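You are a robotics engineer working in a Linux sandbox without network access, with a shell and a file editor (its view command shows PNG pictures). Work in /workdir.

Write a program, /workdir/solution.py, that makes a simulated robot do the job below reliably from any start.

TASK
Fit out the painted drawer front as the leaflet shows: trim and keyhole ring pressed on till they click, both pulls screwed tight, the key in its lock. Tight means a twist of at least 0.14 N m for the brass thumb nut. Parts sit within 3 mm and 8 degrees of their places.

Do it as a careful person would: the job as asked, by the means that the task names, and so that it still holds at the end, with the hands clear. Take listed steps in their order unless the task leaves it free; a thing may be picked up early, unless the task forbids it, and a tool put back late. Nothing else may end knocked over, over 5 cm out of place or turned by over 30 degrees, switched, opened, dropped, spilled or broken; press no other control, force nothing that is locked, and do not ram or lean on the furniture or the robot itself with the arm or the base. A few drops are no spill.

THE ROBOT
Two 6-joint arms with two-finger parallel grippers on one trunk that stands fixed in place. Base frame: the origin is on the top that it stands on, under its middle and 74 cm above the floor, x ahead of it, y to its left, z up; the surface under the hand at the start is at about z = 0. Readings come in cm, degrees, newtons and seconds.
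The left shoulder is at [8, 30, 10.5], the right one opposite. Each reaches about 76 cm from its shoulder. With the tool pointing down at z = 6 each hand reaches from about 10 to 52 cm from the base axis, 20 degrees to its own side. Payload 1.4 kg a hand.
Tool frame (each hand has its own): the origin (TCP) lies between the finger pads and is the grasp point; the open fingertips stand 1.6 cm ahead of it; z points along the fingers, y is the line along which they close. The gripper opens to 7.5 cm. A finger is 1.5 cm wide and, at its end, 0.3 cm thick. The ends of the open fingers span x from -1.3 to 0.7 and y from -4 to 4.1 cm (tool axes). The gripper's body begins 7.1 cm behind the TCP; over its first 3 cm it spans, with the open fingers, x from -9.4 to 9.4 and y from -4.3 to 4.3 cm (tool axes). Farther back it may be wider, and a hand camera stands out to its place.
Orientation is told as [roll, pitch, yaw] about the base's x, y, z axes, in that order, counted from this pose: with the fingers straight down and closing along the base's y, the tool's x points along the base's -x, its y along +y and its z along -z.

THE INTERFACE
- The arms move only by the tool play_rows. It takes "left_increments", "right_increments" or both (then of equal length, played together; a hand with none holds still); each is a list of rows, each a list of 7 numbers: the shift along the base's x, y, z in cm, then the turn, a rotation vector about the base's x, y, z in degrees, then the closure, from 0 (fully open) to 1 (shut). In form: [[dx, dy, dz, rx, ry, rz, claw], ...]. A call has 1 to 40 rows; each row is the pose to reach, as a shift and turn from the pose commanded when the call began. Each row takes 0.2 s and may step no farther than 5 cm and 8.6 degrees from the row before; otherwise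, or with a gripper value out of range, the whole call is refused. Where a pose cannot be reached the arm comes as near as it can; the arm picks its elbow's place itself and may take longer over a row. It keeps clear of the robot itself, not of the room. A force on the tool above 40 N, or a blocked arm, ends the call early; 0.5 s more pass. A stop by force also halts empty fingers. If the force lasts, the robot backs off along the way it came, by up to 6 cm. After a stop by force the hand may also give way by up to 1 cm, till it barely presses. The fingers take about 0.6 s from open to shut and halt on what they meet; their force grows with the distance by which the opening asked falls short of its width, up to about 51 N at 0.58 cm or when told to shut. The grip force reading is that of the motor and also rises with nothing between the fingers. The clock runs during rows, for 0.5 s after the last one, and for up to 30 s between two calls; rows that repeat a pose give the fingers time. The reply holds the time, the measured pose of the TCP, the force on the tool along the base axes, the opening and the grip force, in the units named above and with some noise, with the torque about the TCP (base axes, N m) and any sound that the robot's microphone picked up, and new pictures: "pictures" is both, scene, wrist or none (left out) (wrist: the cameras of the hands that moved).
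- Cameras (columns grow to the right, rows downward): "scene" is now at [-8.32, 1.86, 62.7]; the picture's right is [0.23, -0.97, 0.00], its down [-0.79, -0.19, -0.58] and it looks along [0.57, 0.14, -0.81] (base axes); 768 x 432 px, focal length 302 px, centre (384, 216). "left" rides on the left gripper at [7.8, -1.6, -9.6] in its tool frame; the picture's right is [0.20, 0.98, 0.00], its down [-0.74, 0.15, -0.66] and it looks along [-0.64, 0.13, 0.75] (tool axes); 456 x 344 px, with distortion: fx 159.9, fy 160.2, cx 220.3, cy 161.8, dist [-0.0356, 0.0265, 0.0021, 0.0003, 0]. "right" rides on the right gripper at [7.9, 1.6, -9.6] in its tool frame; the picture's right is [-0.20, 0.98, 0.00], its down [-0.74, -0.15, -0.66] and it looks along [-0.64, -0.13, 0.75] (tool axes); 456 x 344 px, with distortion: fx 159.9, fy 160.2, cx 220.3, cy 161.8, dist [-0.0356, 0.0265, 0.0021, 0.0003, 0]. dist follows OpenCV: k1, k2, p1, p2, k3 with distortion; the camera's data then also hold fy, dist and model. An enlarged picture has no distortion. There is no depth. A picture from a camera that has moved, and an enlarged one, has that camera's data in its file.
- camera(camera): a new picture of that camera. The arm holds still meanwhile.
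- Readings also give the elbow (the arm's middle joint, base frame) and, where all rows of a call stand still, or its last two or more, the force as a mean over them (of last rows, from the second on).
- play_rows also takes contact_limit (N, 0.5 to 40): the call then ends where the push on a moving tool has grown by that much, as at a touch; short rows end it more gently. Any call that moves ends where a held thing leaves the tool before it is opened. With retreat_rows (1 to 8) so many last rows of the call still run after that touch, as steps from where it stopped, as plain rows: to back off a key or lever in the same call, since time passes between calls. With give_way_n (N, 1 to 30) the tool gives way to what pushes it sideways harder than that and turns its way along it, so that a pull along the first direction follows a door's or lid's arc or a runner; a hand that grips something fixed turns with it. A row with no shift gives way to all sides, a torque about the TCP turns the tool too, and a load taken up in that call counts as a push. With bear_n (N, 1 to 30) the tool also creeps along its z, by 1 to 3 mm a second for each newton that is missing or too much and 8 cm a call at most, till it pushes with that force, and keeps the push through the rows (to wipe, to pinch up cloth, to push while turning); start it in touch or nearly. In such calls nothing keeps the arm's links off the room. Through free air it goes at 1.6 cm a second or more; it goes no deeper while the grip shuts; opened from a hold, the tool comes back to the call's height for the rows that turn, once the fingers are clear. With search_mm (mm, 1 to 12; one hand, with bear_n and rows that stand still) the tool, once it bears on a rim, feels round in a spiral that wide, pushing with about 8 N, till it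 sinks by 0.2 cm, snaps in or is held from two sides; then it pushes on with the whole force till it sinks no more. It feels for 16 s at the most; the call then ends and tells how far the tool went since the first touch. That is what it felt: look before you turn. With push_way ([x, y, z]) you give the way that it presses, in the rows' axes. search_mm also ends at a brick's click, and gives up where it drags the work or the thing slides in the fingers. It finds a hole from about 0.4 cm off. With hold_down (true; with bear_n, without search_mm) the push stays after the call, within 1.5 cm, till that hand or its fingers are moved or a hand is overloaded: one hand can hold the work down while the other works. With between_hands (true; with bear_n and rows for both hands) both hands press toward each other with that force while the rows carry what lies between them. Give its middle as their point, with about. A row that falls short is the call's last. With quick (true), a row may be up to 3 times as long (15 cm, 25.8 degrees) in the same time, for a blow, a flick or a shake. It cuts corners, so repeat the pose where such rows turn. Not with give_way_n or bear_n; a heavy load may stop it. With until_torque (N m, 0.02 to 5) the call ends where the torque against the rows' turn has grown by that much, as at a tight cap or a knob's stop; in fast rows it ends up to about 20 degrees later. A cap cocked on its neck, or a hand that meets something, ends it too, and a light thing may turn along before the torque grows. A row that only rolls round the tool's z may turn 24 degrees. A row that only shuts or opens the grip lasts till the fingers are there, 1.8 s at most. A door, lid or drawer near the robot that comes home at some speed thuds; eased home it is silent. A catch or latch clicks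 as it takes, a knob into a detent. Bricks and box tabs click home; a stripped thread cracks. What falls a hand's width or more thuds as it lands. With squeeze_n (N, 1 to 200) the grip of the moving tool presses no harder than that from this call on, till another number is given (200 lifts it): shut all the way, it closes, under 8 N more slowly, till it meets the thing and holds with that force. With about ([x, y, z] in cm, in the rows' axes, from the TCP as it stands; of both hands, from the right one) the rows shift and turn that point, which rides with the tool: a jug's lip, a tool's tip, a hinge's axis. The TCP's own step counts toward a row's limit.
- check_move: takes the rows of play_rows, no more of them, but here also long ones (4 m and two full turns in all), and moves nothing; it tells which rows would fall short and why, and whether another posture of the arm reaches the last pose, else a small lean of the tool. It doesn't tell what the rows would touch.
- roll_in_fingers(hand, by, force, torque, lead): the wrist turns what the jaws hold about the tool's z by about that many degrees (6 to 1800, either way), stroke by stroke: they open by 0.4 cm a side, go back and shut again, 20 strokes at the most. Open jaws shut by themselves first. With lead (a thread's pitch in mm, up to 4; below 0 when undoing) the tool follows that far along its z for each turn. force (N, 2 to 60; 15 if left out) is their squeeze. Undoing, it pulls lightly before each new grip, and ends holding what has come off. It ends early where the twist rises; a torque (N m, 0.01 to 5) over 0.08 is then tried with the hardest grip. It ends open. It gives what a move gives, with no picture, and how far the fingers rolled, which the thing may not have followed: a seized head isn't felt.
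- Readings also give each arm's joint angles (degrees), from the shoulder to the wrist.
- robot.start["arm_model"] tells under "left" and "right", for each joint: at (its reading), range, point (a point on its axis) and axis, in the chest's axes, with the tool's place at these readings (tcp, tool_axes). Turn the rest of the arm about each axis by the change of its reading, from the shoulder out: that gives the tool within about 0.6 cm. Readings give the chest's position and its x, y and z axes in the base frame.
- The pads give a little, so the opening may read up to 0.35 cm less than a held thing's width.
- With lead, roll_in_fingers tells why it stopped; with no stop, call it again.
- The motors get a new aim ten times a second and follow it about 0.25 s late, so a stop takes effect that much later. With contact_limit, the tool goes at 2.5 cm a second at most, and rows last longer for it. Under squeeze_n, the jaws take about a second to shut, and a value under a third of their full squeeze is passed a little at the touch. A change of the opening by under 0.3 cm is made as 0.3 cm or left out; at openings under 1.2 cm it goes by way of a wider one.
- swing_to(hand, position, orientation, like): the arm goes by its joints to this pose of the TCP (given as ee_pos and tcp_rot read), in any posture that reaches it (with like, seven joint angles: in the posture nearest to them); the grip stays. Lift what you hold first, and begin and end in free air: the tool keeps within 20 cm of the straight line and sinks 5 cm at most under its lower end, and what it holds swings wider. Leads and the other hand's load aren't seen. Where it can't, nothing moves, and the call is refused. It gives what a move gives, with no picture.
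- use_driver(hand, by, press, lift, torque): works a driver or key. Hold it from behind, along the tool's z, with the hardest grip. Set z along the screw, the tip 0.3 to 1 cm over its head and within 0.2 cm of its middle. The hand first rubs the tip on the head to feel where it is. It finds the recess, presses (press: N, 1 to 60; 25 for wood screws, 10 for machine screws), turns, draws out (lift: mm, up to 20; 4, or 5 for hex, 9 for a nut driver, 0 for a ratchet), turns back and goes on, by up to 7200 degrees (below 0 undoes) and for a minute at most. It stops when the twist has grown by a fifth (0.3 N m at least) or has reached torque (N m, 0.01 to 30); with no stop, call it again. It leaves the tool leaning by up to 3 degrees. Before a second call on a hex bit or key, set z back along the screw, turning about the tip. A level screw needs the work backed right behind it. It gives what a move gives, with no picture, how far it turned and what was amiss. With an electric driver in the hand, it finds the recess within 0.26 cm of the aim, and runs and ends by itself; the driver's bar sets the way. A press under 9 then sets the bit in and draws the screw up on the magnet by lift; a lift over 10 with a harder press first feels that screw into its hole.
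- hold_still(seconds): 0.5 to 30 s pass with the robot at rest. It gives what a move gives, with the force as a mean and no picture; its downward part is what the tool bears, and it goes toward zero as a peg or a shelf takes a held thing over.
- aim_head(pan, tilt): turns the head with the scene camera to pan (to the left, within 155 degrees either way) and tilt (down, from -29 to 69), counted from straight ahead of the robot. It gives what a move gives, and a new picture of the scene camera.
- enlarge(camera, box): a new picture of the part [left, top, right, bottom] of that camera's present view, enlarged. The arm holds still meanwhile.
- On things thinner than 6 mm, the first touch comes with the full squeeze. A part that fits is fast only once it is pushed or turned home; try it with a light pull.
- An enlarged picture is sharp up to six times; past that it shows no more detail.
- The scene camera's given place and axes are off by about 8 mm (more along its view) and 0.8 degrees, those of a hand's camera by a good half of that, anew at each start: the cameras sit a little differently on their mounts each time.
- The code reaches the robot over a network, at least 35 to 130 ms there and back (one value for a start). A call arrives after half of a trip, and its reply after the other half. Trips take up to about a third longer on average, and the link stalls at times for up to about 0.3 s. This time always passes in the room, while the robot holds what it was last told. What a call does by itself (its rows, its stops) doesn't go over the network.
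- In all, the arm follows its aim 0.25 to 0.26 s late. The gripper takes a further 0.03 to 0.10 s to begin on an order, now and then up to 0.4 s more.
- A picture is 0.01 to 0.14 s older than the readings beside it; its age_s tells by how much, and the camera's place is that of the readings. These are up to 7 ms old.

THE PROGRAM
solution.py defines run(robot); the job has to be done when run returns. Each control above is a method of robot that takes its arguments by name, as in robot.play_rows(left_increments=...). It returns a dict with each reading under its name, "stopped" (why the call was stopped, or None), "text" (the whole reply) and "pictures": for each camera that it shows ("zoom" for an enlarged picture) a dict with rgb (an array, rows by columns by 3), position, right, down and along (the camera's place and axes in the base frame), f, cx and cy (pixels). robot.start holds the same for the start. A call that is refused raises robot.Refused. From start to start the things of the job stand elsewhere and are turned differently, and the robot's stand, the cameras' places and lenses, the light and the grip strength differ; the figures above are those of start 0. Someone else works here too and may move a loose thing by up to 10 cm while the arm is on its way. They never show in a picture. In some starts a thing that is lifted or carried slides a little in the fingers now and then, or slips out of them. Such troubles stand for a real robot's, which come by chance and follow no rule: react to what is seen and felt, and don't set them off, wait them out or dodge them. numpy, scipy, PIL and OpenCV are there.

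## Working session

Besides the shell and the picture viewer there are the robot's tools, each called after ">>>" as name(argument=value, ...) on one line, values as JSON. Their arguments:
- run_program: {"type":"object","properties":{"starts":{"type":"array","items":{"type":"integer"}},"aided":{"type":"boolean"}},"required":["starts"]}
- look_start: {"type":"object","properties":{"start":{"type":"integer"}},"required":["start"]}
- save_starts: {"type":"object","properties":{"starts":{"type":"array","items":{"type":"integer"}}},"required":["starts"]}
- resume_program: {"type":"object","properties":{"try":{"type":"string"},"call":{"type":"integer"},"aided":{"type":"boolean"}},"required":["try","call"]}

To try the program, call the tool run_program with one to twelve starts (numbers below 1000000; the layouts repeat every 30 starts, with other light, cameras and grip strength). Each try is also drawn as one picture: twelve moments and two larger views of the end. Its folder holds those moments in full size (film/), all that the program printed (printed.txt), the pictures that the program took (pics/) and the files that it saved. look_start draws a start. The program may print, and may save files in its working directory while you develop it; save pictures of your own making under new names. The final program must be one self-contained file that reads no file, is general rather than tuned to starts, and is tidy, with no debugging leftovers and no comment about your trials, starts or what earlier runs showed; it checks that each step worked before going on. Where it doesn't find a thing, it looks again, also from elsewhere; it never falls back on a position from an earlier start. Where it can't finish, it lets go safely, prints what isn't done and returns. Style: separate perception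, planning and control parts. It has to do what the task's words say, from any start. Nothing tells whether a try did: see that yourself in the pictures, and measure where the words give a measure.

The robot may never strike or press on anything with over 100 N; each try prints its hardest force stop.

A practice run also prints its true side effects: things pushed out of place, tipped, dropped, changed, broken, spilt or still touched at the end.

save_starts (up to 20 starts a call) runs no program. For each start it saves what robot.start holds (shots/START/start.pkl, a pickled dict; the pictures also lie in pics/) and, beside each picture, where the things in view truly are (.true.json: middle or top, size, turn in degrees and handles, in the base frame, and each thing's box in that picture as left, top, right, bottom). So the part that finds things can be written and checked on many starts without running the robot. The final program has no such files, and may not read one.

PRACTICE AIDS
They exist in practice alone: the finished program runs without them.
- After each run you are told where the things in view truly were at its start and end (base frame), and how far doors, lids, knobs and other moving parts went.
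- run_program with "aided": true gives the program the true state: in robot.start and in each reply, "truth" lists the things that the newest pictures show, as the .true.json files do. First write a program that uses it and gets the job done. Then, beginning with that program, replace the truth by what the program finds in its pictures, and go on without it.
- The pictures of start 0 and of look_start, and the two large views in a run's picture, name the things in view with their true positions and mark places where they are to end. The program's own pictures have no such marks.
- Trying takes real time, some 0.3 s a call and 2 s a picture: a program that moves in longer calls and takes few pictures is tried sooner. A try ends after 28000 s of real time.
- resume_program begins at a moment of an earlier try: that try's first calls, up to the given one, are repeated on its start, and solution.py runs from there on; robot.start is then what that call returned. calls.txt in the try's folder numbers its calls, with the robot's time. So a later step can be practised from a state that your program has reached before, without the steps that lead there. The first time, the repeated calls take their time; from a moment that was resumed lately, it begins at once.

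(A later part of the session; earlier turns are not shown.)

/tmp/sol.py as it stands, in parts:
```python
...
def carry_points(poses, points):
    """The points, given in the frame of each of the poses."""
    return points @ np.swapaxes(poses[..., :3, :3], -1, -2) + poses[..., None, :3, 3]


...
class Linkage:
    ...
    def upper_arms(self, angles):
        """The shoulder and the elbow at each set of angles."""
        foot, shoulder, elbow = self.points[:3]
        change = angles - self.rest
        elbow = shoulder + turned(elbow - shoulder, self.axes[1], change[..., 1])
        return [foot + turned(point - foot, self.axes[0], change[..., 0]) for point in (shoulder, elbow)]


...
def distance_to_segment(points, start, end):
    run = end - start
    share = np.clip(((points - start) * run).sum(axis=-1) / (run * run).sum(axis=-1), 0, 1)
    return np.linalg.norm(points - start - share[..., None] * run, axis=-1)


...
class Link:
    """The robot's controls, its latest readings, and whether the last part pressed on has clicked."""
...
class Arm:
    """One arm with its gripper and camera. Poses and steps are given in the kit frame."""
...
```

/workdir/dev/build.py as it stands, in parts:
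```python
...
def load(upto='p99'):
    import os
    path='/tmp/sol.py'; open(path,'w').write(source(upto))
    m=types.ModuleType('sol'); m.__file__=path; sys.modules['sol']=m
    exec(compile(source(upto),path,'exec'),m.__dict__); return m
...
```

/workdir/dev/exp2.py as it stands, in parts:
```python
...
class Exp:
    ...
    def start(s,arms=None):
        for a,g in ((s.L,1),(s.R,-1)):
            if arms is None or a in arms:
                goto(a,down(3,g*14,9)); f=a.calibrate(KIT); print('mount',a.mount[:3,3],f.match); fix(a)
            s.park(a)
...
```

View /workdir/pics/o.png

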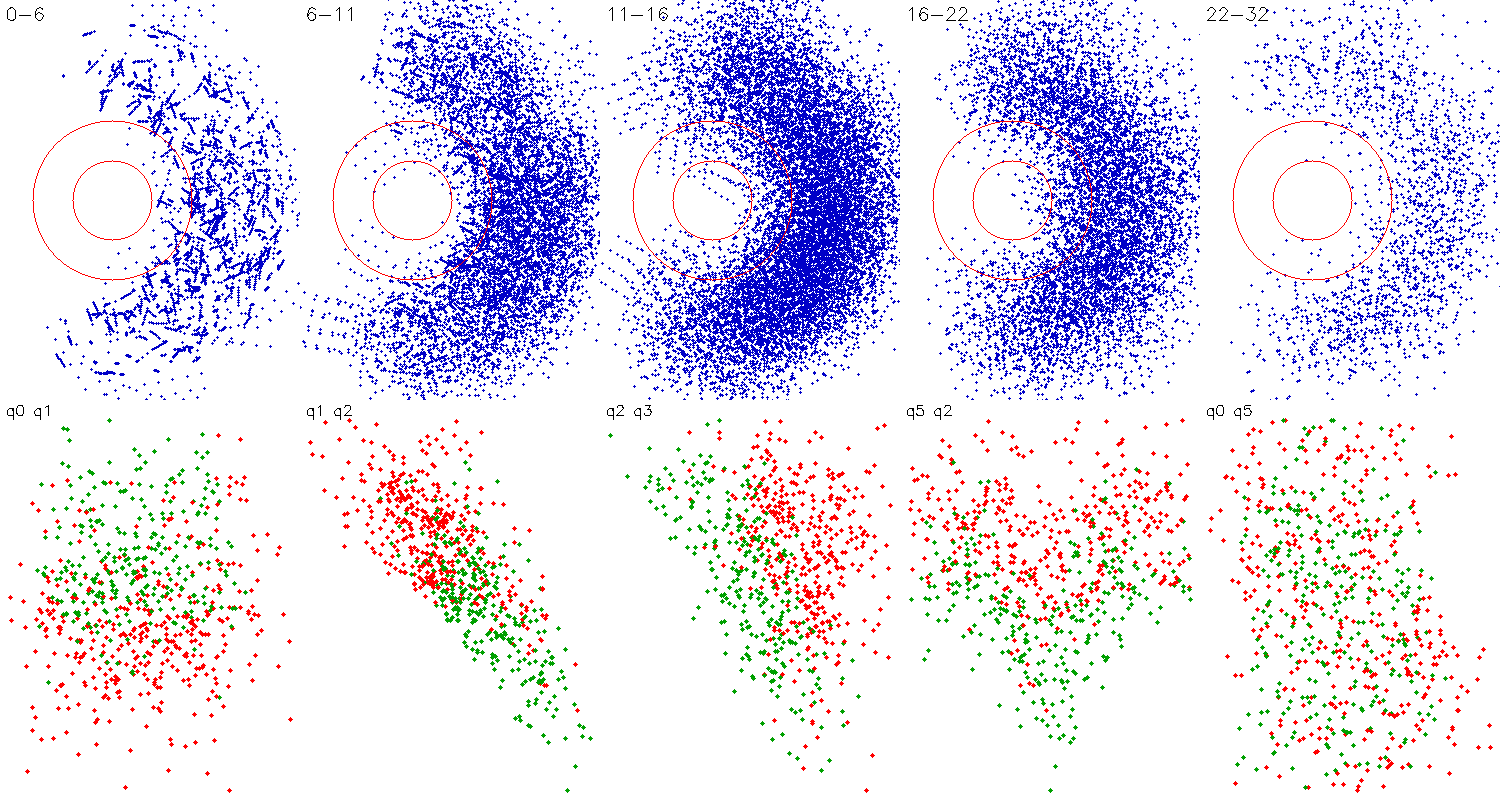

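```bash
cd /workdir/dev; cat > t.py <<'EOF'
import pickle, numpy as np, build, itertools
from scipy.optimize import minimize
np.set_printoptions(precision=2,suppress=True,linewidth=200)
S=build.load()
st=pickle.load(open('../shots/12/start.pkl','rb'))
class R: start=st
link=S.Link(R); arm=S.Arm(link,'right'); LK=arm.linkage
T,Q,body=pickle.load(open('/tmp/probe.pkl','rb'))
sh,el=LK.upper_arms(Q)
grid=np.array(list(itertools.product(np.arange(-10,11,2.),np.arange(-6,7,3.),np.arange(-21,3,2.))))
P=S.carry_points(T,grid)
D={'foot':S.distance_to_segment(P,np.array([6,-30,-5]),np.array([6,-30,7.])),'sh':np.linalg.norm(P-sh[:,None],axis=2),'upper':S.distance_to_segment(P,sh[:,None],el[:,None]),
   'mast':S.distance_to_segment(P,np.array([0,0,0.]),np.array([0,0,60.])),'bar':S.distance_to_segment(P,np.array([0,-30,3.]),np.array([0,30,3.])),'x':P[...,0]}
left=body.copy()
for it in range(8):
    best=(0,)
    for n,d in D.items():
        th=np.sort(d[~body],axis=0)[2]
        hit=(d[left]<th).sum(0); i=hit.argmax()
        if hit[i]>best[0]: best=(hit[i],n,grid[i],th[i],d[:,i]<th[i])
    left&=~best[4]; print(best[:4],left.sum())
EOF
python3 t.py; grep -n "pinches\|def \|Kind(" ../src/p27*.py | head -40
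```

```text
(np.int64(248), 'sh', array([-4.,  0., -5.]), np.float64(11.274106579882313)) 147
(np.int64(52), 'upper', array([  8.,   3., -13.]), np.float64(6.2263979342280455)) 95
(np.int64(26), 'bar', array([ 0., -6., -5.]), np.float64(11.704398674509426)) 69
(np.int64(14), 'foot', array([ 2., -6., -1.]), np.float64(6.505212472998907)) 55
(np.int64(10), 'sh', array([-2.,  3., -7.]), np.float64(8.564222837274698)) 45
(np.int64(9), 'upper', array([ 10.,   0., -13.]), np.float64(4.850007372262061)) 36
(np.int64(9), 'bar', array([-8.,  0., -5.]), np.float64(8.803638153068704)) 27
(np.int64(5), 'upper', array([ 0., -6., -9.]), np.float64(5.924075109316407)) 22
13:    pinches: list          # (middle of the pads, the tool's turns about z, width, cost); turn 0 closes along y
23:    def spins(self):
24:        """The turns about z that stand in for further pinches of a round part."""
27:    def hole_offsets(self, pose, seat):
32:    def is_on(self, pose, seat):
50:    def is_sure(self):
54:    def outline(self):
57:    def middle(self):
61:def across(width, z, places=(0,), pegs=np.inf):
66:def mirrored(y):
72:LONG_MOULDING = Kind(
75:SHORT_MOULDING = Kind(
78:ROSETTE = Kind(
82:LEAVES = [Kind(
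86:RING = Kind(
90:PLATE = Kind(
93:BAIL = Kind(
96:NUT = Kind(
100:KEY = Kind(
```

```bash
cd /workdir; cat src/p27*.py src/p28*.py src/p35*.py
```

```text
@dataclass(eq=False)
class Kind:
    """A kind of part. Its frame has its origin under it and z up, as it sits on the board."""
    name: str
    shape: Shape
    fixing: str            # "click", "lay", "screw" or "insert"
    seats: list            # its places on the board
    holes: list            # where it goes over its pegs, studs or barrel
    entry: float           # the height above its seat at which it first meets them
    symmetry: int          # how many turns about z leave it looking the same
    pinches: list          # (middle of the pads, the tool's turns about z, width, cost); turn 0 closes along y
    floor: float = 0.25    # fingertips that come from above stay over this
    play: float = 1.4      # the fingers come opened this much wider than it is
    drop: float = 0.0      # it is let go this high above its seat
    rests: tuple = (0,)    # the tilts about y at which it may be found
    stops: tuple = (0,)    # the tilts at which it may be put down for a new grasp
    rights: float = 0.0    # let go at this tilt, it still falls back on its base
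    bites: tuple = ((0, 0), (-0.36, 5))    # (how much farther the fingers may reach than the pinch says, cost)

    @property
    def spins(self):
        """The turns about z that stand in for further pinches of a round part."""
        return self.symmetry if self.symmetry > 2 else 1

    def hole_offsets(self, pose, seat):
        """How far the holes of a part in this pose are from their places on the seat."""
        holes = at_height(self.holes, 0)
        return apply(pose, holes) - apply(nearest_turn(seat, self.symmetry, pose), holes)

    def is_on(self, pose, seat):
        """Whether a part in this pose has gone onto the pegs, studs or barrel of the seat."""
        offsets = self.hole_offsets(pose, seat)
        highest = {"lay": 0.35, "screw": self.entry + 0.2}.get(self.fixing, self.entry - 0.2)
        return tilt_of(pose) < 10 and np.linalg.norm(offsets[:, :2], axis=1).max() < 0.35 and offsets[:, 2].max() < highest


LEAST_QUALITY, SURE_QUALITY = 0.3, 0.72


@dataclass(eq=False)
class Part:
    kind: Kind
    pose: np.ndarray
    quality: float = 0.5   # how well a picture has shown it to lie so
    evidence: float = 1.0  # how much of that picture it explains
    seat: np.ndarray = None

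    def is_sure(self):
        """A tilted part looks much alike at other tilts, so it takes a better match to be sure of it."""
        return self.quality > (SURE_QUALITY if tilt_of(self.pose) < 15 else 0.9)

    def outline(self):
        return apply(self.pose, self.kind.shape.skin)

    def middle(self):
        return apply(self.pose, (self.kind.shape.low + self.kind.shape.high) / 2)


def across(width, z, places=(0,), pegs=np.inf):
    """Pinches across a long part, the dearer the farther they are from its middle."""
    return [((0, y, z), (90, -90), width, 0.4 * abs(y) + 6 * (y / pegs) ** 2) for y in places]


def mirrored(y):
    return [(0, s * y) for s in SIGNS]


PULL_Y = sum(STUD_YS) / 2
NUT_SEAT_Z = PLATE_THICKNESS + EYE_THICKNESS
LONG_MOULDING = Kind(
    "long moulding", Shape(moulding_pieces(40)), "click", [flat_pose(s * LONG_SEAT_X, 0, 0) for s in SIGNS],
    mirrored(LONG_PEG), PEG_HEIGHT, 2, across(1.56, 0.65, (0, 2, -2, 4, -4, 7, -7), LONG_PEG))
SHORT_MOULDING = Kind(
    "short moulding", Shape(moulding_pieces(10)), "click", [flat_pose(0, s * SHORT_SEAT_Y, 0, 90) for s in SIGNS],
    mirrored(SHORT_PEG), PEG_HEIGHT, 2, across(1.56, 0.65, (0, 1.5, -1.5, 3, -3), SHORT_PEG))
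ROSETTE = Kind(
    "rosette", Shape(rosette_pieces()), "click",
    [flat_pose(s * LONG_SEAT_X, t * SHORT_SEAT_Y, 0) for s in SIGNS for t in SIGNS],
    [(0, 0)], PEG_HEIGHT, 8, [((0, 0, 0.65), (0, 15, 30), 3.38, 0)], rests=(0, 37, 90, 180), stops=(0, 90, 180), rights=45)
LEAVES = [Kind(
    name, Shape(leaf_pieces(s)), "click", [flat_pose(LEAF_SEAT[0], s * LEAF_SEAT[1], 0)],
    (np.array(LEAF_PEGS) - LEAF_SEAT) * [1, s], PEG_HEIGHT, 1, [((0, 0, 0.65), (s * 22, s * 22 + 180), 3.7, 0)])
    for name, s in (("left leaf", 1), ("right leaf", -1))]
RING = Kind(
    "keyhole ring", Shape(washer(1.3, 0.62, 0.9, "brass", "brass_face")), "click", [flat_pose(*BARREL, 0)],
    [(0, 0)], BARREL_HEIGHT, 24, [((0, 0, 0.6), (0,), 2.58, 0)], floor=0.2,
    rests=(0, 45, 90), stops=(0, 90), rights=45)
PLATE = Kind(
    "back plate", Shape(plate_pieces()), "lay", [flat_pose(STUD_X, s * PULL_Y, 0) for s in SIGNS],
    mirrored(EYE_SPACING), STUD_HEIGHT, 2, across(3.8, 0.2), floor=-0.3, play=0.9, drop=0.55)
BAIL = Kind(
    "bail", Shape(bail_pieces()), "lay", [flat_pose(STUD_X, s * PULL_Y, PLATE_THICKNESS) for s in SIGNS],
    mirrored(EYE_SPACING), STUD_HEIGHT - PLATE_THICKNESS, 1, [((-4.3, 0, 0.3), (90, -90), 1.54, 0)], floor=-0.15, drop=0.15)
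NUT = Kind(
    "thumb nut", Shape(nut_pieces()), "screw", [flat_pose(STUD_X, s * y, NUT_SEAT_Z) for s in SIGNS for y in STUD_YS],
    [(0, 0)], STUD_HEIGHT - NUT_SEAT_Z, 24, [((0, 0, 0.6), (0,), 2.2, 0)], floor=0.2, drop=0.55,
    rests=(0, 90, 120), stops=(0, 90, 120), rights=30)
KEY = Kind(
    "key", Shape(key_pieces()), "insert", [flat_pose(*BARREL, BARREL_HEIGHT - LOCK_DEPTH)], [(0, 0)], LOCK_DEPTH, 2,
    across(0.45, KEY_BOW) + [((x, 0, KEY_BOW), (0, 180), 2.4, 8) for x in (0.3, -0.3)],
    rests=(0, 90), stops=(90,), bites=((0.7, 0), (0, 5), (-0.36, 8)))
KEY_IN_HOLDER, BESIDE_HOLDER = flat_pose(*KEY_HOLDER, SHEET_LEVEL), np.array([-3.8, 10.5, 0.1])
LEAFLET_ORDER = [LONG_MOULDING, SHORT_MOULDING, ROSETTE, *LEAVES, RING, PLATE, BAIL, NUT, KEY]


class Relief:
    """The heights of things that stand on the table, on a grid."""
    CELL, CORNER, CELLS = 0.15, np.array([-36.0, -66.0]), (560, 880)

    def __init__(self, pieces=()):
        self.heights = np.full(self.CELLS, TABLE_LEVEL, np.float32)
        for piece in sorted(pieces, key=lambda piece: piece.points[:, 2].max()):
            cells = (((piece.points[:, :2] - self.CORNER) / self.CELL - 0.5)[:, ::-1] * 16).astype(np.int32)
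            outline = cv2.convexHull(cells) if piece.normal is None else cells
            cv2.fillPoly(self.heights, [outline], float(piece.points[:, 2].max()), shift=4)
        self.widened = {}

    @classmethod
    def places(cls):
        """The middle of each cell, on the table."""
        grid = (np.stack(np.indices(cls.CELLS, np.float32), axis=-1) + 0.5) * cls.CELL + cls.CORNER
        return np.dstack([grid, np.full(cls.CELLS, TABLE_LEVEL)])

    @classmethod
    def brush(cls, radius):
        size = 2 * int(round(radius / cls.CELL)) + 1
        return cv2.getStructuringElement(cv2.MORPH_ELLIPSE, (size, size))

    def height(self, points, margin=0.0):
        """The greatest height within the margin round each point; with a margin below zero, the least."""
        if margin not in self.widened:
            self.widened[margin] = (cv2.dilate if margin > 0 else cv2.erode)(self.heights, self.brush(abs(margin)))
        rows, columns = (np.clip(((points[..., axis] - self.CORNER[axis]) / self.CELL).astype(int), 0, self.CELLS[axis] - 1)
                         for axis in range(2))
        return self.widened[margin][rows, columns]

    def clearance(self, points, margin=0.0):
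        """How far the lowest point of each set of points stays above things."""
        return (points[..., 2] - self.height(points, margin)).min(axis=-1)

    def unsunk(self, shape, pose):
        """The pose, raised where it has been measured a little too low."""
        depth = -self.clearance(apply(pose, shape.skin), -0.3)
        return raised(pose, depth * (0 < depth < 0.45))

    def landings(self, shape, pose, way):
        """The poses, along the way through the given one, in which the shape comes to lie on something."""
        way = way / -way[2]
        poses = np.array([shifted(pose, way * depth) for depth in np.arange(-6, 6, 0.2)])
        rooms = self.clearance(carry_points(poses, shape.skin), -0.15)
        touches = np.flatnonzero((rooms[:-1] > 0) & (rooms[1:] <= 0))
        return [shifted(poses[index], way * min(rooms[index], 0.2)) for index in touches]

    def flat_spots(self, radius):
        """Places on and in front of the sheet where a disc of that radius would lie flat."""
        spots = np.array(list(itertools.product(np.arange(-18, 20), np.arange(-40, 41))))
        disc = np.vstack([circle(r, count=int(10 * r) + 1) for r in np.arange(radius, 0, -0.6)])
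        heights = self.height(spots[:, None] + disc, 0.45)
        return np.c_[spots, heights[:, 0]][np.ptp(heights, axis=1) < 0.05]


class Bench:
    """What is known to be on the table."""

    def __init__(self):
        self.parts, self.refuted, self.made = [], [], {}
        self.leaflet, self.clutter = [], Relief()
        self.expect_key()

    def expect_key(self):
        """The key is hard to make out from afar, so it is looked for in its holder."""
        if not any(part.kind is KEY for part in self.parts):
            self.parts.append(Part(KEY, KEY_IN_HOLDER, 1.0))

    def loose(self, kind=None):
        return [part for part in self.parts if part.seat is None and kind in (None, part.kind)]

    def free_seats(self, kind):
        return [seat for seat in kind.seats if not any(part.seat is seat for part in self.parts)]

    def seats_under(self, part):
        return [seat for seat in self.free_seats(part.kind) if part.kind.is_on(part.pose, seat)]

    def knows_all(self, quality=0.0):
        """Whether as many loose parts have been seen, and that well, as the board has free seats for."""
        return sum(part.quality > quality for part in self.loose()) == sum(len(self.free_seats(kind)) for kind in LEAFLET_ORDER)

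    def forget(self, part):
        self.parts = [other for other in self.parts if other is not part]

    def refute(self, part):
        """Forgets a part that hasn't been where or as it was seen, and distrusts its place."""
        self.forget(part)
        self.refuted.append(part.pose[:3, 3])

    def doubts(self, part):
        return sum(np.linalg.norm(place - part.pose[:3, 3]) < 2 for place in self.refuted)

    def revise(self, things, outdated):
        """Takes in newly seen things, each a list of the parts that it may be, the likeliest first.

        Each thing becomes one part at most, and of each kind no more are kept than the board has seats for.
        """
        things = things + [[part] for part in self.loose() if part not in outdated]
        options = []
        for index, thing in enumerate(things):
            options += [(part.quality * (part.evidence / thing[0].evidence) ** 2 * 0.8 ** self.doubts(part), index, part)
                        for part in thing]
        chosen = {}
        for merit, index, part in sorted(options, key=lambda option: -option[0]):
            room = len(self.free_seats(part.kind)) - sum(other.kind is part.kind for other in chosen.values())
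            if index not in chosen and room > 0 and merit > LEAST_QUALITY:
                chosen[index] = part
        self.parts = [part for part in self.parts if part.seat is not None] + list(chosen.values())

    def remembered(self, make, parts):
        key = (make, len(self.leaflet), *((part.kind.name, part.pose.tobytes(), part.seat is None) for part in parts))
        if key not in self.made:
            pieces = KIT.pieces + self.leaflet
            for part in parts:
                pieces += moved(part.kind.shape.pieces, part.pose, 0 if part.seat is None else 0.3)
            self.made = dict([*self.made.items()][-3:] + [(key, make(pieces))])
        return self.made[key]

    def scenery(self, without=()):
        """The kit and the parts as one shape, in which the edges of loose parts don't count."""
        return self.remembered(Shape, [part for part in self.parts if part not in without])

    def relief(self, without=()):
        return self.remembered(Relief, [part for part in self.parts if part not in without])


# ======================================================================================
# Perception: finding the kit and its loose parts
# ======================================================================================

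# The tones of the parts' materials, how widely they scatter, and the materials that have them.
LOOKS = [((0.28, 1.0, 2.35), (0.07, 0.22, 0.17), ("brass", "brass_face", "bore", "gold", "orange")),
         ((0.29, 0.41, 2.05), (0.06, 0.1, 0.17), ("walnut", "walnut_side")),
         ((-0.7, -0.18, 2.3), (0.2, 0.2, 0.18), ("teal", "teal_side")),
         ((0.08, 0.18, 2.36), (0.04, 0.09, 0.1), ("key", "key_face"))]
LOOK_OF = np.array([next((i for i, look in enumerate(LOOKS) if name in look[2]), -1) for name in MATERIALS])
GROUND_SCATTER = np.array([0.035, 0.08, 0.13], np.float32)
SEARCHED = rectangle(30, 55, (5, 0))


def within(points, outline):
    return np.all((points[..., :2] > outline.min(axis=0)) & (points[..., :2] < outline.max(axis=0)), axis=-1)


def in_holder(kind, pose):
    return kind is KEY and np.linalg.norm(pose[:3, 3] - KEY_IN_HOLDER[:3, 3]) < 1


def find_kit(view):
    """The fit of the kit to a view given in the base frame, by way of the board's paint."""
    cell, half = 0.5, 140
    places = np.dstack([*(np.indices((2 * half, 2 * half)) - half) * cell + [[[30]], [[0]]],
                        np.full((2 * half, 2 * half), -TABLE_LEVEL)])
    pixels = view.project(places)
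    warmth = tones(view.sample(pixels))[..., :2].sum(axis=2)
    painted = (warmth > np.median(warmth) + 0.7) & view.inside(pixels)
    guesses = []
    for yaw in range(-45, 46, 3):
        stencil = np.zeros((121, 121), np.float32)
        corners = apply(flat_pose(0, 0, 0, yaw), at_height(BOARD_OUTLINE, 0))[:, 1::-1] / cell + 60
        cv2.fillPoly(stencil, [np.round(corners).astype(np.int32)], 1)
        stencil = 2 * stencil - cv2.dilate(stencil, np.ones((9, 9)))
        cover = cv2.filter2D(painted.astype(np.float32), -1, stencil, borderType=cv2.BORDER_CONSTANT)
        guesses.append((cover.max(), flat_pose(*places.reshape(-1, 3)[cover.argmax()], yaw)))
    guess = max(guesses, key=lambda guess: guess[0])[1]
    return fit_shape([view], KIT, guess, spread(np.array([1.5, 1.5, 0.8]), np.array([0.8, 0.8, 2])), 9, enough=0.8, tries=12)


def find_leaflet(view):
    """The pose of the leaflet that stands behind the sheet, by the brightness of its margin."""
    along, ends = np.linspace(0.05, 0.95, 10), np.ones(10)
    shares, widths = np.r_[along, along, ends, 0 * ends], np.r_[ends, -ends, 2 * along - 1, 2 * along - 1]
    outward = leaflet_points(np.repeat([0, 0, 1, -1], 10) / 60, np.repeat([1, -1, 0, 0], 10) / 42)
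    places = np.array(list(itertools.product(np.arange(23.5, 36, 0.4), np.arange(-25, 25, 0.5), [TABLE_LEVEL])))
    guesses = []
    for yaw in range(-10, 11, 2):
        inner, outer = (view.project(places[:, None] + apply(flat_pose(0, 0, 0, yaw), leaflet_points(shares, widths) + side * outward))
                        for side in SIGNS[::-1])
        steps = np.clip(tones(view.sample(inner))[..., 2] - tones(view.sample(outer))[..., 2], -0.1, 0.1)
        scores = (steps * view.inside(outer)).sum(axis=1)
        guesses.append((scores.max(), flat_pose(*places[scores.argmax()], yaw)))
    return max(guesses, key=lambda guess: guess[0])[1]


def smooth_field(places, values, scatter):
    """A polynomial function of place through most of the values."""
    x, y = ((places[:, :2] - places[:, :2].mean(axis=0)) / (places[:, :2].std(axis=0) + 2)).T.astype(np.float32)
    terms = np.stack([np.ones_like(x), x, y, x * x, x * y, y * y, x ** 3, x ** 4], axis=1)
    middle, some = np.median(values, axis=0), slice(None, None, len(x) // 2000 + 1)
    factors = np.zeros((8, 3))
    for width in (8, 5, 3, 2, 1.5, 1.5):
        misses = (values[some] - middle - terms[some] @ factors) / (scatter * width)
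        weighted = terms[some] / (1 + (misses ** 2).sum(axis=1, keepdims=True)) ** 2
        factors = np.linalg.solve(weighted.T @ terms[some] + 2 * np.eye(8), weighted.T @ (values[some] - middle))
    return middle + terms @ factors.astype(np.float32)


class Finder:
    """Finds the parts that a view shows besides the known scenery and the bodies of the robot."""

    def __init__(self, view, scenery, relief, robot):
        self.view, self.scenery, self.relief, self.robot = view, [(scenery, np.eye(4))], relief, robot
        self.coarse = coarse = view.halved() if view.focal > 250 else view
        drawing = Drawing(coarse, self.scenery + robot)
        materials, self.levels = drawing.material_map(), drawing.level_map()
        self.places = coarse.on_level(np.dstack(np.indices(materials.shape)[::-1]) + 0.5, self.levels[..., None])
        tone = tones(coarse.smooth)
        sheet = materials == MATERIALS.index("sheet")
        if sheet.sum() > 200:
            tone += tones(COLOURS["sheet"]) - np.median(tone[sheet], axis=0)
        self.table = materials == MATERIALS.index("table")
        self.strangeness = np.full(materials.shape, np.nan, np.float32)
        for name in (*GROUNDS, "ply_edge", "block_side", "paint_side"):
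            shown = materials == MATERIALS.index(name)
            usual = shown & within(self.places, rectangle(24, 49, (3, 0)))
            if usual.sum() > 30:
                field = smooth_field(self.places[usual], tone[usual], GROUND_SCATTER)
                expected = np.tile(np.median(field, axis=0), (shown.sum(), 1))
                expected[usual[shown]] = field
                self.strangeness[shown] = np.linalg.norm((tone[shown] - expected) / GROUND_SCATTER, axis=1)
        self.odds = np.array([np.minimum(self.strangeness, 4.0) - np.linalg.norm((tone - np.float32(mean)) / np.float32(scatter), axis=2)
                              for mean, scatter, _ in LOOKS])
        self.odds = np.clip(np.nan_to_num(self.odds) / 1.5, -1, 1)
        borders = cv2.morphologyEx(materials, cv2.MORPH_GRADIENT, np.ones((3, 3))) > 0
        self.odds[:, borders] *= 0.45

    def clutter(self):
        """A relief of the foreign things on the table, whose height is guessed."""
        pixels = self.coarse.project(Relief.places())
        foreign = self.coarse.sample(pixels, (self.table & (self.strangeness > 2.5)).astype(np.uint8)) * self.coarse.inside(pixels)
        foreign = cv2.morphologyEx(foreign, cv2.MORPH_OPEN, Relief.brush(0.9))
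        foreign = cv2.morphologyEx(foreign, cv2.MORPH_CLOSE, np.ones((31, 31)))
        relief = Relief()
        relief.heights += 4 * foreign
        return relief

    def stencils(self, kind, pose):
        """The corner of a window round the part, and for each look the pixels in it that would have it."""
        low, high = self.coarse.window(apply(pose, kind.shape.corners), 1)
        looks = LOOK_OF[Drawing(self.coarse.cropped(low, high), [(kind.shape, pose)]).material_map()]
        return low, [(look, (looks == look).astype(np.float32)) for look in np.unique(looks) if look >= 0]

    def support(self, kind, pose, reach):
        """The best shift of the part within the reach, the pixels that then speak for it, and its area."""
        low, stencils = self.stencils(kind, pose)
        if not stencils:
            return np.zeros(2), 0, 1
        first = np.maximum(low - reach, 0)
        last = low + stencils[0][1].shape[::-1] + reach
        window = np.s_[first[1]:last[1], first[0]:last[0]]
        odds = self.odds[(slice(None), *window)]
        higher = self.levels[window] > apply(pose, kind.shape.points)[:, 2].min() + 0.5
        least = np.where(higher, -0.15, -1).astype(np.float32)
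        shared = odds[[look for look, _ in stencils]].max(axis=0)
        votes = sum(cv2.matchTemplate(np.maximum((odds[look] + shared) / 2, least), stencil, cv2.TM_CCORR)
                    for look, stencil in stencils)
        _, most, _, corner = cv2.minMaxLoc(votes)
        return first + corner - low, most, sum(stencil.sum() for _, stencil in stencils)

    def guesses(self, kind, rows, columns):
        """The likeliest poses of a kind of part on a blob of pixels."""
        pixels, level = np.c_[columns, rows] + 0.5, self.levels[rows, columns].min()
        places = self.coarse.on_level(pixels, level + 0.7)
        middle, centre = places.mean(axis=0), (kind.shape.low + kind.shape.high) / 2
        along = np.linalg.eigh(np.cov(places[:, :2].T))[1][:, 1]
        reach = (np.ptp(pixels, axis=0) / 2).astype(int) + 3
        best, step = [], 30 if kind.shape.radius < 2 else 15
        for tilt in kind.rests:
            found = []
            for yaw in np.arange(0, 360 / (kind.symmetry if tilt % 180 == 0 else 1), step):
                axes = rotation((np.degrees(np.arctan2(along[1], along[0])) + yaw) * Z_AXIS) @ rotation(tilt * Y_AXIS)
                height = level - ((kind.shape.points - centre) @ axes[2]).min()
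                pose = make_pose(axes, self.coarse.on_level(pixels.mean(axis=0), height) - axes @ centre)
                shift, votes, area = self.support(kind, pose, reach)
                if area > 6 * len(pixels):
                    break
                target = self.coarse.on_level(pixels.mean(axis=0) + shift, height)
                found.append((votes / self.coarse.scale(middle) ** 2, votes / area, make_pose(axes, target - axes @ centre)))
            best += sorted(found, key=lambda guess: -guess[0])[:2 if tilt % 180 else 1 if kind.spins > 1 else 4]
        return best

    def fitted(self, kind, pose, expected=False):
        """The part of this kind that fits best near the pose. If it isn't expected there, its colours must fit too."""
        width = 0.7 * self.view.scale(pose[:3, 3])
        view = self.view.cropped(*self.view.window(apply(pose, kind.shape.corners), width + 12))
        shift, tilt = (0.1, 1) if in_holder(kind, pose) else (0.5, 8 if tilt_of(pose) > 5 else 3)
        fit = fit_shape([view], kind.shape, pose, spread(np.array([shift, shift, 0.15]), np.array([tilt, tilt, 10])),
                        width, self.scenery, self.robot, SURE_QUALITY if expected else 0, 5)
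        _, votes, area = self.support(kind, fit.pose, 0)
        quality = fit.match * (1 if expected else min(1, max(votes, 0) / area / 0.6))
        return Part(kind, fit.pose, quality, max(votes, 1) * (max(fit.match, 0.01) / self.coarse.scale(pose[:3, 3])) ** 2)

    def refitted(self, part):
        """The part as this picture shows it, if it still lies about where it was believed to."""
        poses = turns_of(KEY_IN_HOLDER, 8)[:4] if in_holder(part.kind, part.pose) else [part.pose]
        return max((self.fitted(part.kind, pose, True) for pose in poses), key=lambda fit: fit.quality)

    def explain(self, kinds, rows, columns):
        """The parts that could make a blob, the likeliest first."""
        guesses = [(*guess, kind) for kind in kinds for guess in self.guesses(kind, rows, columns) if guess[1] > 0.15]
        most = max((guess[0] for guess in guesses), default=0)
        parts = [self.fitted(kind, landing) for area, _, pose, kind in guesses if area > 0.55 * most
                 for landing in self.relief.landings(kind.shape, pose, pose[:3, 3] - self.view.pose[:3, 3])]
        parts = [part for part in parts if part.quality > LEAST_QUALITY and self.view.shows(part.outline())]
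        return sorted(parts, key=lambda part: -part.evidence)

    def strike_out(self, part, blobs):
        drawn = Drawing(self.coarse, [(part.kind.shape, part.pose)]).ids > 0
        about = cv2.dilate(drawn.astype(np.uint8), np.ones((5, 5))) > 0
        self.odds[:, drawn], self.strangeness[about], blobs[about] = 0, 0, 0

    def search(self, kinds, expected=()):
        """For each thing in view that may be one of these kinds of part, the ways to explain it."""
        looks = np.unique([LOOK_OF[MATERIALS.index(piece.material)] for kind in kinds for piece in kind.shape.pieces])
        blobs = ((self.odds[looks].max(axis=0) > 0.5) & within(self.places, SEARCHED)).astype(np.uint8)
        blobs = cv2.morphologyEx(cv2.morphologyEx(blobs, cv2.MORPH_CLOSE, np.ones((3, 3))), cv2.MORPH_OPEN, np.ones((3, 3)))
        refits = [self.refitted(part) for part in expected]
        things = [[part] for part in refits if part.is_sure()]
        for thing in things:
            self.strike_out(thing[0], blobs)
        for _ in range(60):
            count, labels, sizes, middles = cv2.connectedComponentsWithStats(blobs)
            areas = [size / self.coarse.scale(self.places[int(row), int(column)]) ** 2
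                     for size, (column, row) in zip(sizes[1:, cv2.CC_STAT_AREA], middles[1:])]
            if count < 2 or max(areas) < 1.0:
                break
            rows, columns = np.nonzero(labels == 1 + np.argmax(areas))
            parts = self.explain(kinds, rows, columns)
            if parts:
                things.append(parts)
                self.strike_out(parts[0], blobs)
            else:
                blobs[rows, columns] = 0
        for part in refits:
            same = [thing for thing in things if np.linalg.norm(thing[0].middle() - part.middle()) < 1.5]
            if not same:
                things.append([part])
            elif part.quality > LEAST_QUALITY and not part.is_sure():
                same[0][:] = sorted([*same[0], part], key=lambda other: -other.evidence)
        return things


def survey(bench, view, robot, doubted=()):
    """Adds to the bench the parts that the view shows, and looks anew at those in doubt."""
    kinds = [kind for kind in LEAFLET_ORDER if kind is not KEY and bench.free_seats(kind)] or [KEY]
    hidden = (Drawing(view, robot).ids > 0).astype(np.uint8)
    plain = [part for part in bench.loose() if view.shows(part.outline()) and view.scale(part.middle()) > 10
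             and view.sample(view.project(part.outline()[None]), hidden).mean() < 0.2]
    expected = [part for part in bench.loose() if part in doubted or part in plain and part.quality < SURE_QUALITY]
    finder = Finder(view, bench.scenery(expected), bench.relief(expected), robot)
    bench.revise(finder.search(kinds, expected), expected)
    return finder
```

```bash
cd /workdir; cat src/p30*.py; grep -n -i "key" src/p25*.py src/p20*.py
```

```text
# ======================================================================================
# Perception: fitting the models to pictures
# ======================================================================================

COLOURS = {
    "table": (80, 74, 68), "sheet": (175, 160, 130), "ply_edge": (110, 95, 65), "block": (180, 148, 98),
    "block_side": (135, 105, 65), "paint": (210, 120, 42), "paint_side": (115, 55, 28),
    "bare": (172, 142, 92), "peg": (125, 95, 58), "peg_top": (190, 152, 102), "steel": (150, 146, 140),
    "barrel": (150, 85, 35), "bright_steel": (185, 185, 185), "hole": (25, 18, 12),
    "walnut": (88, 62, 48), "walnut_side": (55, 36, 28), "gold": (215, 158, 48), "orange": (215, 100, 35),
    "teal": (45, 128, 112), "teal_side": (28, 85, 72), "brass": (140, 100, 32), "brass_face": (150, 110, 36),
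    "bore": (85, 60, 22), "key": (125, 118, 105), "key_face": (125, 112, 90), "finger": (45, 44, 42),
    "paper": (190, 180, 165),
}
MATERIALS = list(COLOURS)
SHINY = ("brass", "brass_face", "bore", "steel", "key", "key_face", "barrel")
GROUNDS = ("table", "sheet", "block", "paint", "bare")
MIRROR_TINTS = {"brass": (0.25, 0.75, -0.2)}
NEAR_PLANE, EDGE_SPACING = 0.5, 2.7


def tones(rgb):
    """Two hue measures and a brightness; their differences hardly depend on the light."""
    logs = np.log(np.asarray(rgb, np.float32) + 8)
    red, green, blue = logs[..., 0], logs[..., 1], logs[..., 2]
    return np.stack([red - green, (red + green) / 2 - blue, 0.15 * red + 0.25 * green + 0.1 * blue], axis=-1)


def contrast(inner, outer):
    """The change of tones across an edge; zero where shine makes it unsure. Brass walls mirror the ground."""
    if inner in MIRROR_TINTS and outer in GROUNDS:
        return -np.array(MIRROR_TINTS[inner])
    change = tones(COLOURS[outer]) - tones(COLOURS[inner])
    return 0 * change if np.linalg.norm(change) < 0.45 and (inner in SHINY or outer in SHINY) else change


CONTRASTS = np.array([[contrast(inner, outer) for outer in MATERIALS] for inner in MATERIALS])


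class View:
    """A picture without distortion, and the pose of its camera."""

    def __init__(self, rgb, focal, centre, pose):
        self.rgb, self.focal, self.centre, self.pose = rgb, focal, np.asarray(centre, float), pose
        self.size = np.array(rgb.shape[1::-1])

    def smooth(self):
        return cv2.GaussianBlur(self.rgb.astype(np.float32), (0, 0), 0.7)

    def halved(self):
        width, height = self.size // 2
        rgb = cv2.resize(self.rgb[:2 * height, :2 * width], (width, height), interpolation=cv2.INTER_AREA)
        return View(rgb, self.focal / 2, self.centre / 2, self.pose)

    def cropped(self, low, high):
        return View(self.rgb[low[1]:high[1], low[0]:high[0]], self.focal, self.centre - low, self.pose)

    def window(self, points, margin):
        """The corners of the part of the picture that shows the points."""
        pixels = self.project(points)
        low = np.clip(pixels.min(axis=0) - margin, 0, self.size - 8).astype(int)
        return low, np.clip(pixels.max(axis=0) + margin, low + 8, self.size).astype(int)

    def pixels(self, in_camera):
        return self.centre + self.focal * in_camera[..., :2] / np.maximum(in_camera[..., 2:], 1e-3)

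    def project(self, points):
        return self.pixels(apply(inverse(self.pose), points))

    def scale(self, place):
        """Pixels to the centimetre at that place."""
        return self.focal / max(apply(inverse(self.pose), place)[2], 5)

    def rays(self, pixels):
        slopes = (np.asarray(pixels, float) - self.centre) / self.focal
        return np.concatenate([slopes, np.ones_like(slopes[..., :1])], axis=-1) @ self.pose[:3, :3].T

    def on_level(self, pixels, z):
        """Where the rays through the pixels meet the level z."""
        rays = self.rays(pixels)
        return self.pose[:3, 3] + rays * (z - self.pose[2, 3]) / np.minimum(rays[..., 2:], -1e-3)

    def inside(self, pixels, margin=0):
        return np.all((pixels >= margin) & (pixels < self.size - margin), axis=-1)

    def shows(self, points):
        return self.inside(self.project(points)).all()

    def sample(self, pixels, image=None):
        grid = (pixels - 0.5).astype(np.float32)
        return cv2.remap(self.smooth if image is None else image, grid[..., 0], grid[..., 1], cv2.INTER_LINEAR,
                         borderMode=cv2.BORDER_REPLICATE)

    def limits(self):
        """Planes (normal, offset) in the camera's frame that bound what it shows, with a small margin."""
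        low, high = (-20 - self.centre) / self.focal, (self.size + 20 - self.centre) / self.focal
        return np.array([[0, 0, 1, -NEAR_PLANE], [1, 0, -low[0], 0], [0, 1, -low[1], 0],
                         [-1, 0, high[0], 0], [0, -1, high[1], 0]])


def clip_polygon(points, planes):
    for plane in planes:
        side = points @ plane[:3] + plane[3]
        if len(points) == 0 or side.min() >= 0:
            continue
        after, side_after = np.roll(points, -1, axis=0), np.roll(side, -1)
        crosses = (side >= 0) != (side_after >= 0)
        share = side / np.where(crosses, side - side_after, 1)
        both = np.stack([points, points + share[:, None] * (after - points)], axis=1)
        points = both[np.c_[side >= 0, crosses]]
    return points


class Drawing:
    """What a view would show of some bodies, which are (shape, pose) pairs, the hindmost first."""

    def __init__(self, view, bodies, under=None):
        self.view, self.under = view, under
        self.ids = np.zeros(view.rgb.shape[:2], np.int32) if under is None else under.ids.copy()
        self.materials = [MATERIALS.index("table")] if under is None else list(under.materials)
        self.levels = [TABLE_LEVEL] if under is None else list(under.levels)
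        self.planes = [np.r_[Z_AXIS, -np.inf]] if under is None else list(under.planes)
        self.outlines = [self.draw(shape, pose) for shape, pose in bodies]

    def draw(self, shape, pose):
        view, planes, outlines = self.view, self.view.limits(), []
        to_camera = inverse(view.pose) @ pose
        if np.any((apply(to_camera, shape.corners) @ planes[:, :3].T + planes[:, 3]).max(axis=0) < 0):
            return outlines
        points = apply(to_camera, shape.points)
        sides = points @ planes[:, :3].T + planes[:, 3]
        hidden = (np.maximum.reduceat(sides, shape.ends[:-1]) < 0).any(axis=1)
        cut = (np.minimum.reduceat(sides, shape.ends[:-1]) < 0).any(axis=1)
        levels = np.minimum.reduceat(apply(pose, shape.points)[:, 2], shape.ends[:-1])
        normals = shape.normals @ pose[:3, :3].T
        fronts = np.where(normals.any(axis=1, keepdims=True), np.c_[normals, (normals * apply(pose, shape.middles)).sum(axis=1)],
                          np.c_[np.tile(Z_AXIS, (len(levels), 1)), levels])
        for index in shape.painting_order(inverse(to_camera)[:3, 3]):
            if hidden[index]:
                continue
            piece, outline = shape.pieces[index], points[shape.ends[index]:shape.ends[index + 1]]
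            if piece.normal is None:
                outline = outline[outline[:, 2] > NEAR_PLANE]
                outline = outline[cv2.convexHull(view.pixels(outline).astype(np.float32), returnPoints=False)[:, 0]]
            if cut[index]:
                outline = clip_polygon(outline, planes)
            if len(outline) < 3:
                continue
            pixels = view.pixels(outline)
            if cv2.contourArea(pixels.astype(np.float32), True) < 0:
                outline, pixels = outline[::-1], pixels[::-1]
            cv2.fillPoly(self.ids, [np.round((pixels - 0.5) * 16).astype(np.int32)], len(self.materials), shift=4)
            outlines.append((len(self.materials), piece.weight, outline))
            self.materials.append(MATERIALS.index(piece.material))
            self.levels.append(levels[index])
            self.planes.append(fronts[index])
        return outlines

    def material_map(self):
        return np.array(self.materials, np.uint8)[self.ids]

    def level_map(self):
        """The least height that what each pixel shows may have."""
        return np.array(self.levels, np.float32)[self.ids]

    def edges(self, body, spacing):
        """Evenly spaced samples of a body's visible edges between different materials."""
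        view, outlines = self.view, [o for o in self.outlines[body] if o[1] > 0]
        if not outlines:
            return None
        starts = np.vstack([o[2] for o in outlines])
        ends = np.vstack([np.roll(o[2], -1, axis=0) for o in outlines])
        owner = np.repeat(np.arange(len(outlines)), [len(o[2]) for o in outlines])
        run = view.pixels(ends) - view.pixels(starts)
        length = np.linalg.norm(run, axis=1) + 1e-9
        total = np.cumsum(length)
        marks = np.arange(spacing / 2, total[-1], spacing)
        index = np.searchsorted(total, marks)
        share = (1 - (total[index] - marks) / length[index])[:, None]
        near, far = (1 - share) / starts[index, 2:], share / ends[index, 2:]
        points = (near * starts[index] + far * ends[index]) / (near + far)
        normals = run[index, ::-1] * [1, -1] / length[index, None]
        pixels = view.pixels(points)
        keep = view.inside(pixels, 4)
        points, normals, pixels, owner = points[keep], normals[keep], pixels[keep], owner[index][keep]
        inner, outer = (self.ids[tuple((pixels + side * normals).astype(int).T[::-1])] for side in (-1.5, 1.8))
        ids, materials = np.array([o[0] for o in outlines])[owner], np.array(self.materials)
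        points = apply(view.pose, points)
        keep = (inner == ids) & (outer < ids) & (materials[inner] != materials[outer])
        if self.under is not None:
            planes = np.array(self.planes)[self.under.ids[tuple(pixels.astype(int).T[::-1])]]
            keep &= (points * planes[:, :3]).sum(axis=1) > planes[:, 3] - 0.4
        if not keep.any():
            return None
        return Edges(view, points[keep], pixels[keep], normals[keep], materials[inner[keep]],
                     materials[outer[keep]], np.array([o[1] for o in outlines])[owner[keep]])


@dataclass
class Edges:
    """Edge samples of a model in one view, and how far from them the picture shows its edges."""
    view: View
    points: np.ndarray
    pixels: np.ndarray
    normals: np.ndarray
    inner: np.ndarray
    outer: np.ndarray
    weights: np.ndarray
    offsets: np.ndarray = None
    strengths: np.ndarray = None

    def search(self, reach):
        """Finds, along each normal, the nearby change of colour that suits the two materials best."""
        stride = max(0.5, reach / 14)
        steps = np.arange(-np.ceil(reach / stride) - 3, np.ceil(reach / stride) + 4) * stride
        lines = self.pixels[:, None] + steps[None, :, None] * self.normals[:, None]
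        along = self.normals[:, None, ::-1] * [1, -1] * max(1.0, stride)
        colour = sum(self.view.sample(lines + side * along) for side in (-1, 0, 1)) / 3
        tone = tones(colour)
        change = tone[:, 4:] - tone[:, :-4]
        expected = CONTRASTS[self.inner, self.outer]
        size = np.linalg.norm(expected, axis=1, keepdims=True)
        unsure = size == 0
        magnitude = np.linalg.norm(change, axis=2)
        matching = np.einsum("nsk,nk->ns", change, expected / np.maximum(size, 1e-6))
        response = np.where(unsure, magnitude, np.maximum(matching, 0) ** 2 / (magnitude + 1e-6))
        middle, rows = steps[2:-2], np.arange(len(lines))
        peaks = (response[:, 1:-1] >= response[:, :-2]) & (response[:, 1:-1] > response[:, 2:])
        best = 1 + np.argmax(peaks * response[:, 1:-1] * np.exp(-0.5 * (middle[1:-1] / (0.7 * reach)) ** 2), axis=1)
        self.strengths = peaks[rows, best - 1] * response[rows, best] / np.where(unsure, 0.3, 0.6 * size)[:, 0]
        self.offsets = middle[best] + stride * self.centre_of_change(colour, best + 2)
        self.strengths *= self.view.inside(self.pixels + self.offsets[:, None] * self.normals, 2)
        return self

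    @staticmethod
    def centre_of_change(colour, index):
        """Where, counted from the index, each line of colours is half way through its change."""
        window = np.clip(index[:, None] + np.arange(-3, 4), 0, colour.shape[1] - 1)
        local = colour[np.arange(len(colour))[:, None], window]
        slope = np.maximum(np.einsum("nsk,nk->ns", np.diff(local, axis=1), local[:, -1] - local[:, 0]), 0) ** 2
        return slope @ (np.arange(6) - 2.5) / (slope.sum(axis=1) + 1e-9)

    def trust(self):
        return self.weights * np.clip((self.strengths - 0.12) / 0.4, 0, 1)

    def linearised(self, change, origin):
        """Residuals in pixels once the body has undergone a change, and their slopes for a further step."""
        view, points = self.view, apply(change, self.points)
        in_camera = apply(inverse(view.pose), points)
        residuals = ((view.pixels(in_camera) - self.pixels) * self.normals).sum(axis=1) - self.offsets
        slope = np.c_[self.normals, -(self.normals * in_camera[:, :2]).sum(axis=1) / in_camera[:, 2]]
        slope = slope * (view.focal / in_camera[:, 2:]) @ view.pose[:3, :3].T
        return residuals, np.c_[slope, np.radians(np.cross(points - origin, slope))]


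@dataclass
class Fit:
    pose: np.ndarray
    covariance: np.ndarray
    match: float = 0.0


def spread(shift, turn, axes=np.eye(3), lever=np.zeros(3)):
    """The covariance of a pose that may shift along and turn about the axes, about a point a lever away."""
    mixing = np.zeros((6, 6))
    mixing[:3, :3] = axes * shift
    mixing[3:, 3:] = axes * turn
    mixing[:3, 3:] = np.radians(np.cross(lever, mixing[3:, 3:].T)).T
    return mixing @ mixing.T


def fit_shape(views, shape, prior, covariance, width, behind=(), in_front=(), enough=0.0, tries=8):
    """Moves a shape until its edges lie on those of the views, which at first may be `width` pixels off.

    It is drawn toward the prior pose as firmly as the covariance says. Until the match is good enough,
    it is tried again from other poses round about.
    """
    grounds = [Drawing(view, behind) for view in views]
    steps = np.random.default_rng(0).multivariate_normal(np.zeros(6), covariance, tries - 1)
    fits = []
    for step in (np.zeros(6), *steps):
        fits.append(settle(grounds, shape, nudged(prior, step), prior, covariance, width / (1.5 if fits else 1), in_front))
        if fits[-1].match >= enough:
            break
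    return max(fits, key=lambda fit: fit.match)


def settle(grounds, shape, pose, prior, covariance, width, in_front):
    """One fit from a first pose, with edge searches that narrow step by step."""
    firmness = np.linalg.inv(covariance)
    finest = max(ground.view.focal for ground in grounds)
    for reach in [reach for reach in (40, 28, 20, 14, 9, 6) if reach <= width] + [4, 3, 2]:
        found = [Drawing(ground.view, [(shape, pose), *in_front], ground).edges(0, EDGE_SPACING) for ground in grounds]
        found = [edges.search(max(2.0, reach * edges.view.focal / finest)) for edges in found if edges is not None]
        if not found:
            return Fit(prior, covariance)
        drawn = inverse(pose)
        widths = np.concatenate([np.full(len(e.points), max(2.0, reach * e.view.focal / finest)) for e in found])
        trust = np.concatenate([e.trust() for e in found])
        for narrowing in (0.8, 0.6, 0.45, 0.3, 0.3):
            residuals, slopes = map(np.concatenate, zip(*(e.linearised(pose @ drawn, pose[:3, 3]) for e in found)))
            weights = trust / (1 + (residuals / (narrowing * widths)) ** 2) ** 2 / (0.45 * widths) ** 2
            normal = slopes.T @ (slopes * weights[:, None]) + firmness
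            step = np.linalg.solve(normal, firmness @ step_between(pose, prior) - slopes.T @ (weights * residuals))
            pose = nudged(pose, step)
    counted = np.concatenate([e.weights for e in found])
    match = (np.minimum(2 * trust, counted) / (1 + (residuals / 1.2) ** 4)).sum() / (counted.sum() + 1)
    return Fit(pose, np.linalg.inv(normal), match)
src/p25_kit.py:24:KEY_BOW, KEY_HOLDER = 4.6, (20.3, -38.5)
src/p25_kit.py:59:    """The plywood sheet with the jig round the board and the rests of the pulls and the key."""
src/p25_kit.py:67:    return pieces + block(1.4, 1.4, KEY_HOLDER, 2.0, 0.5)
src/p25_kit.py:120:def key_pieces():
src/p25_kit.py:121:    bow = moved(washer(1.185, 0.55, 0.48, "key", "key_face"), make_pose(rotation(90 * Y_AXIS), (-0.24, 0, KEY_BOW)))
src/p25_kit.py:122:    return lathe([(0.12, 0), (0.228, 0.15), (0.228, KEY_BOW - 1.18)], "key") + bow
```

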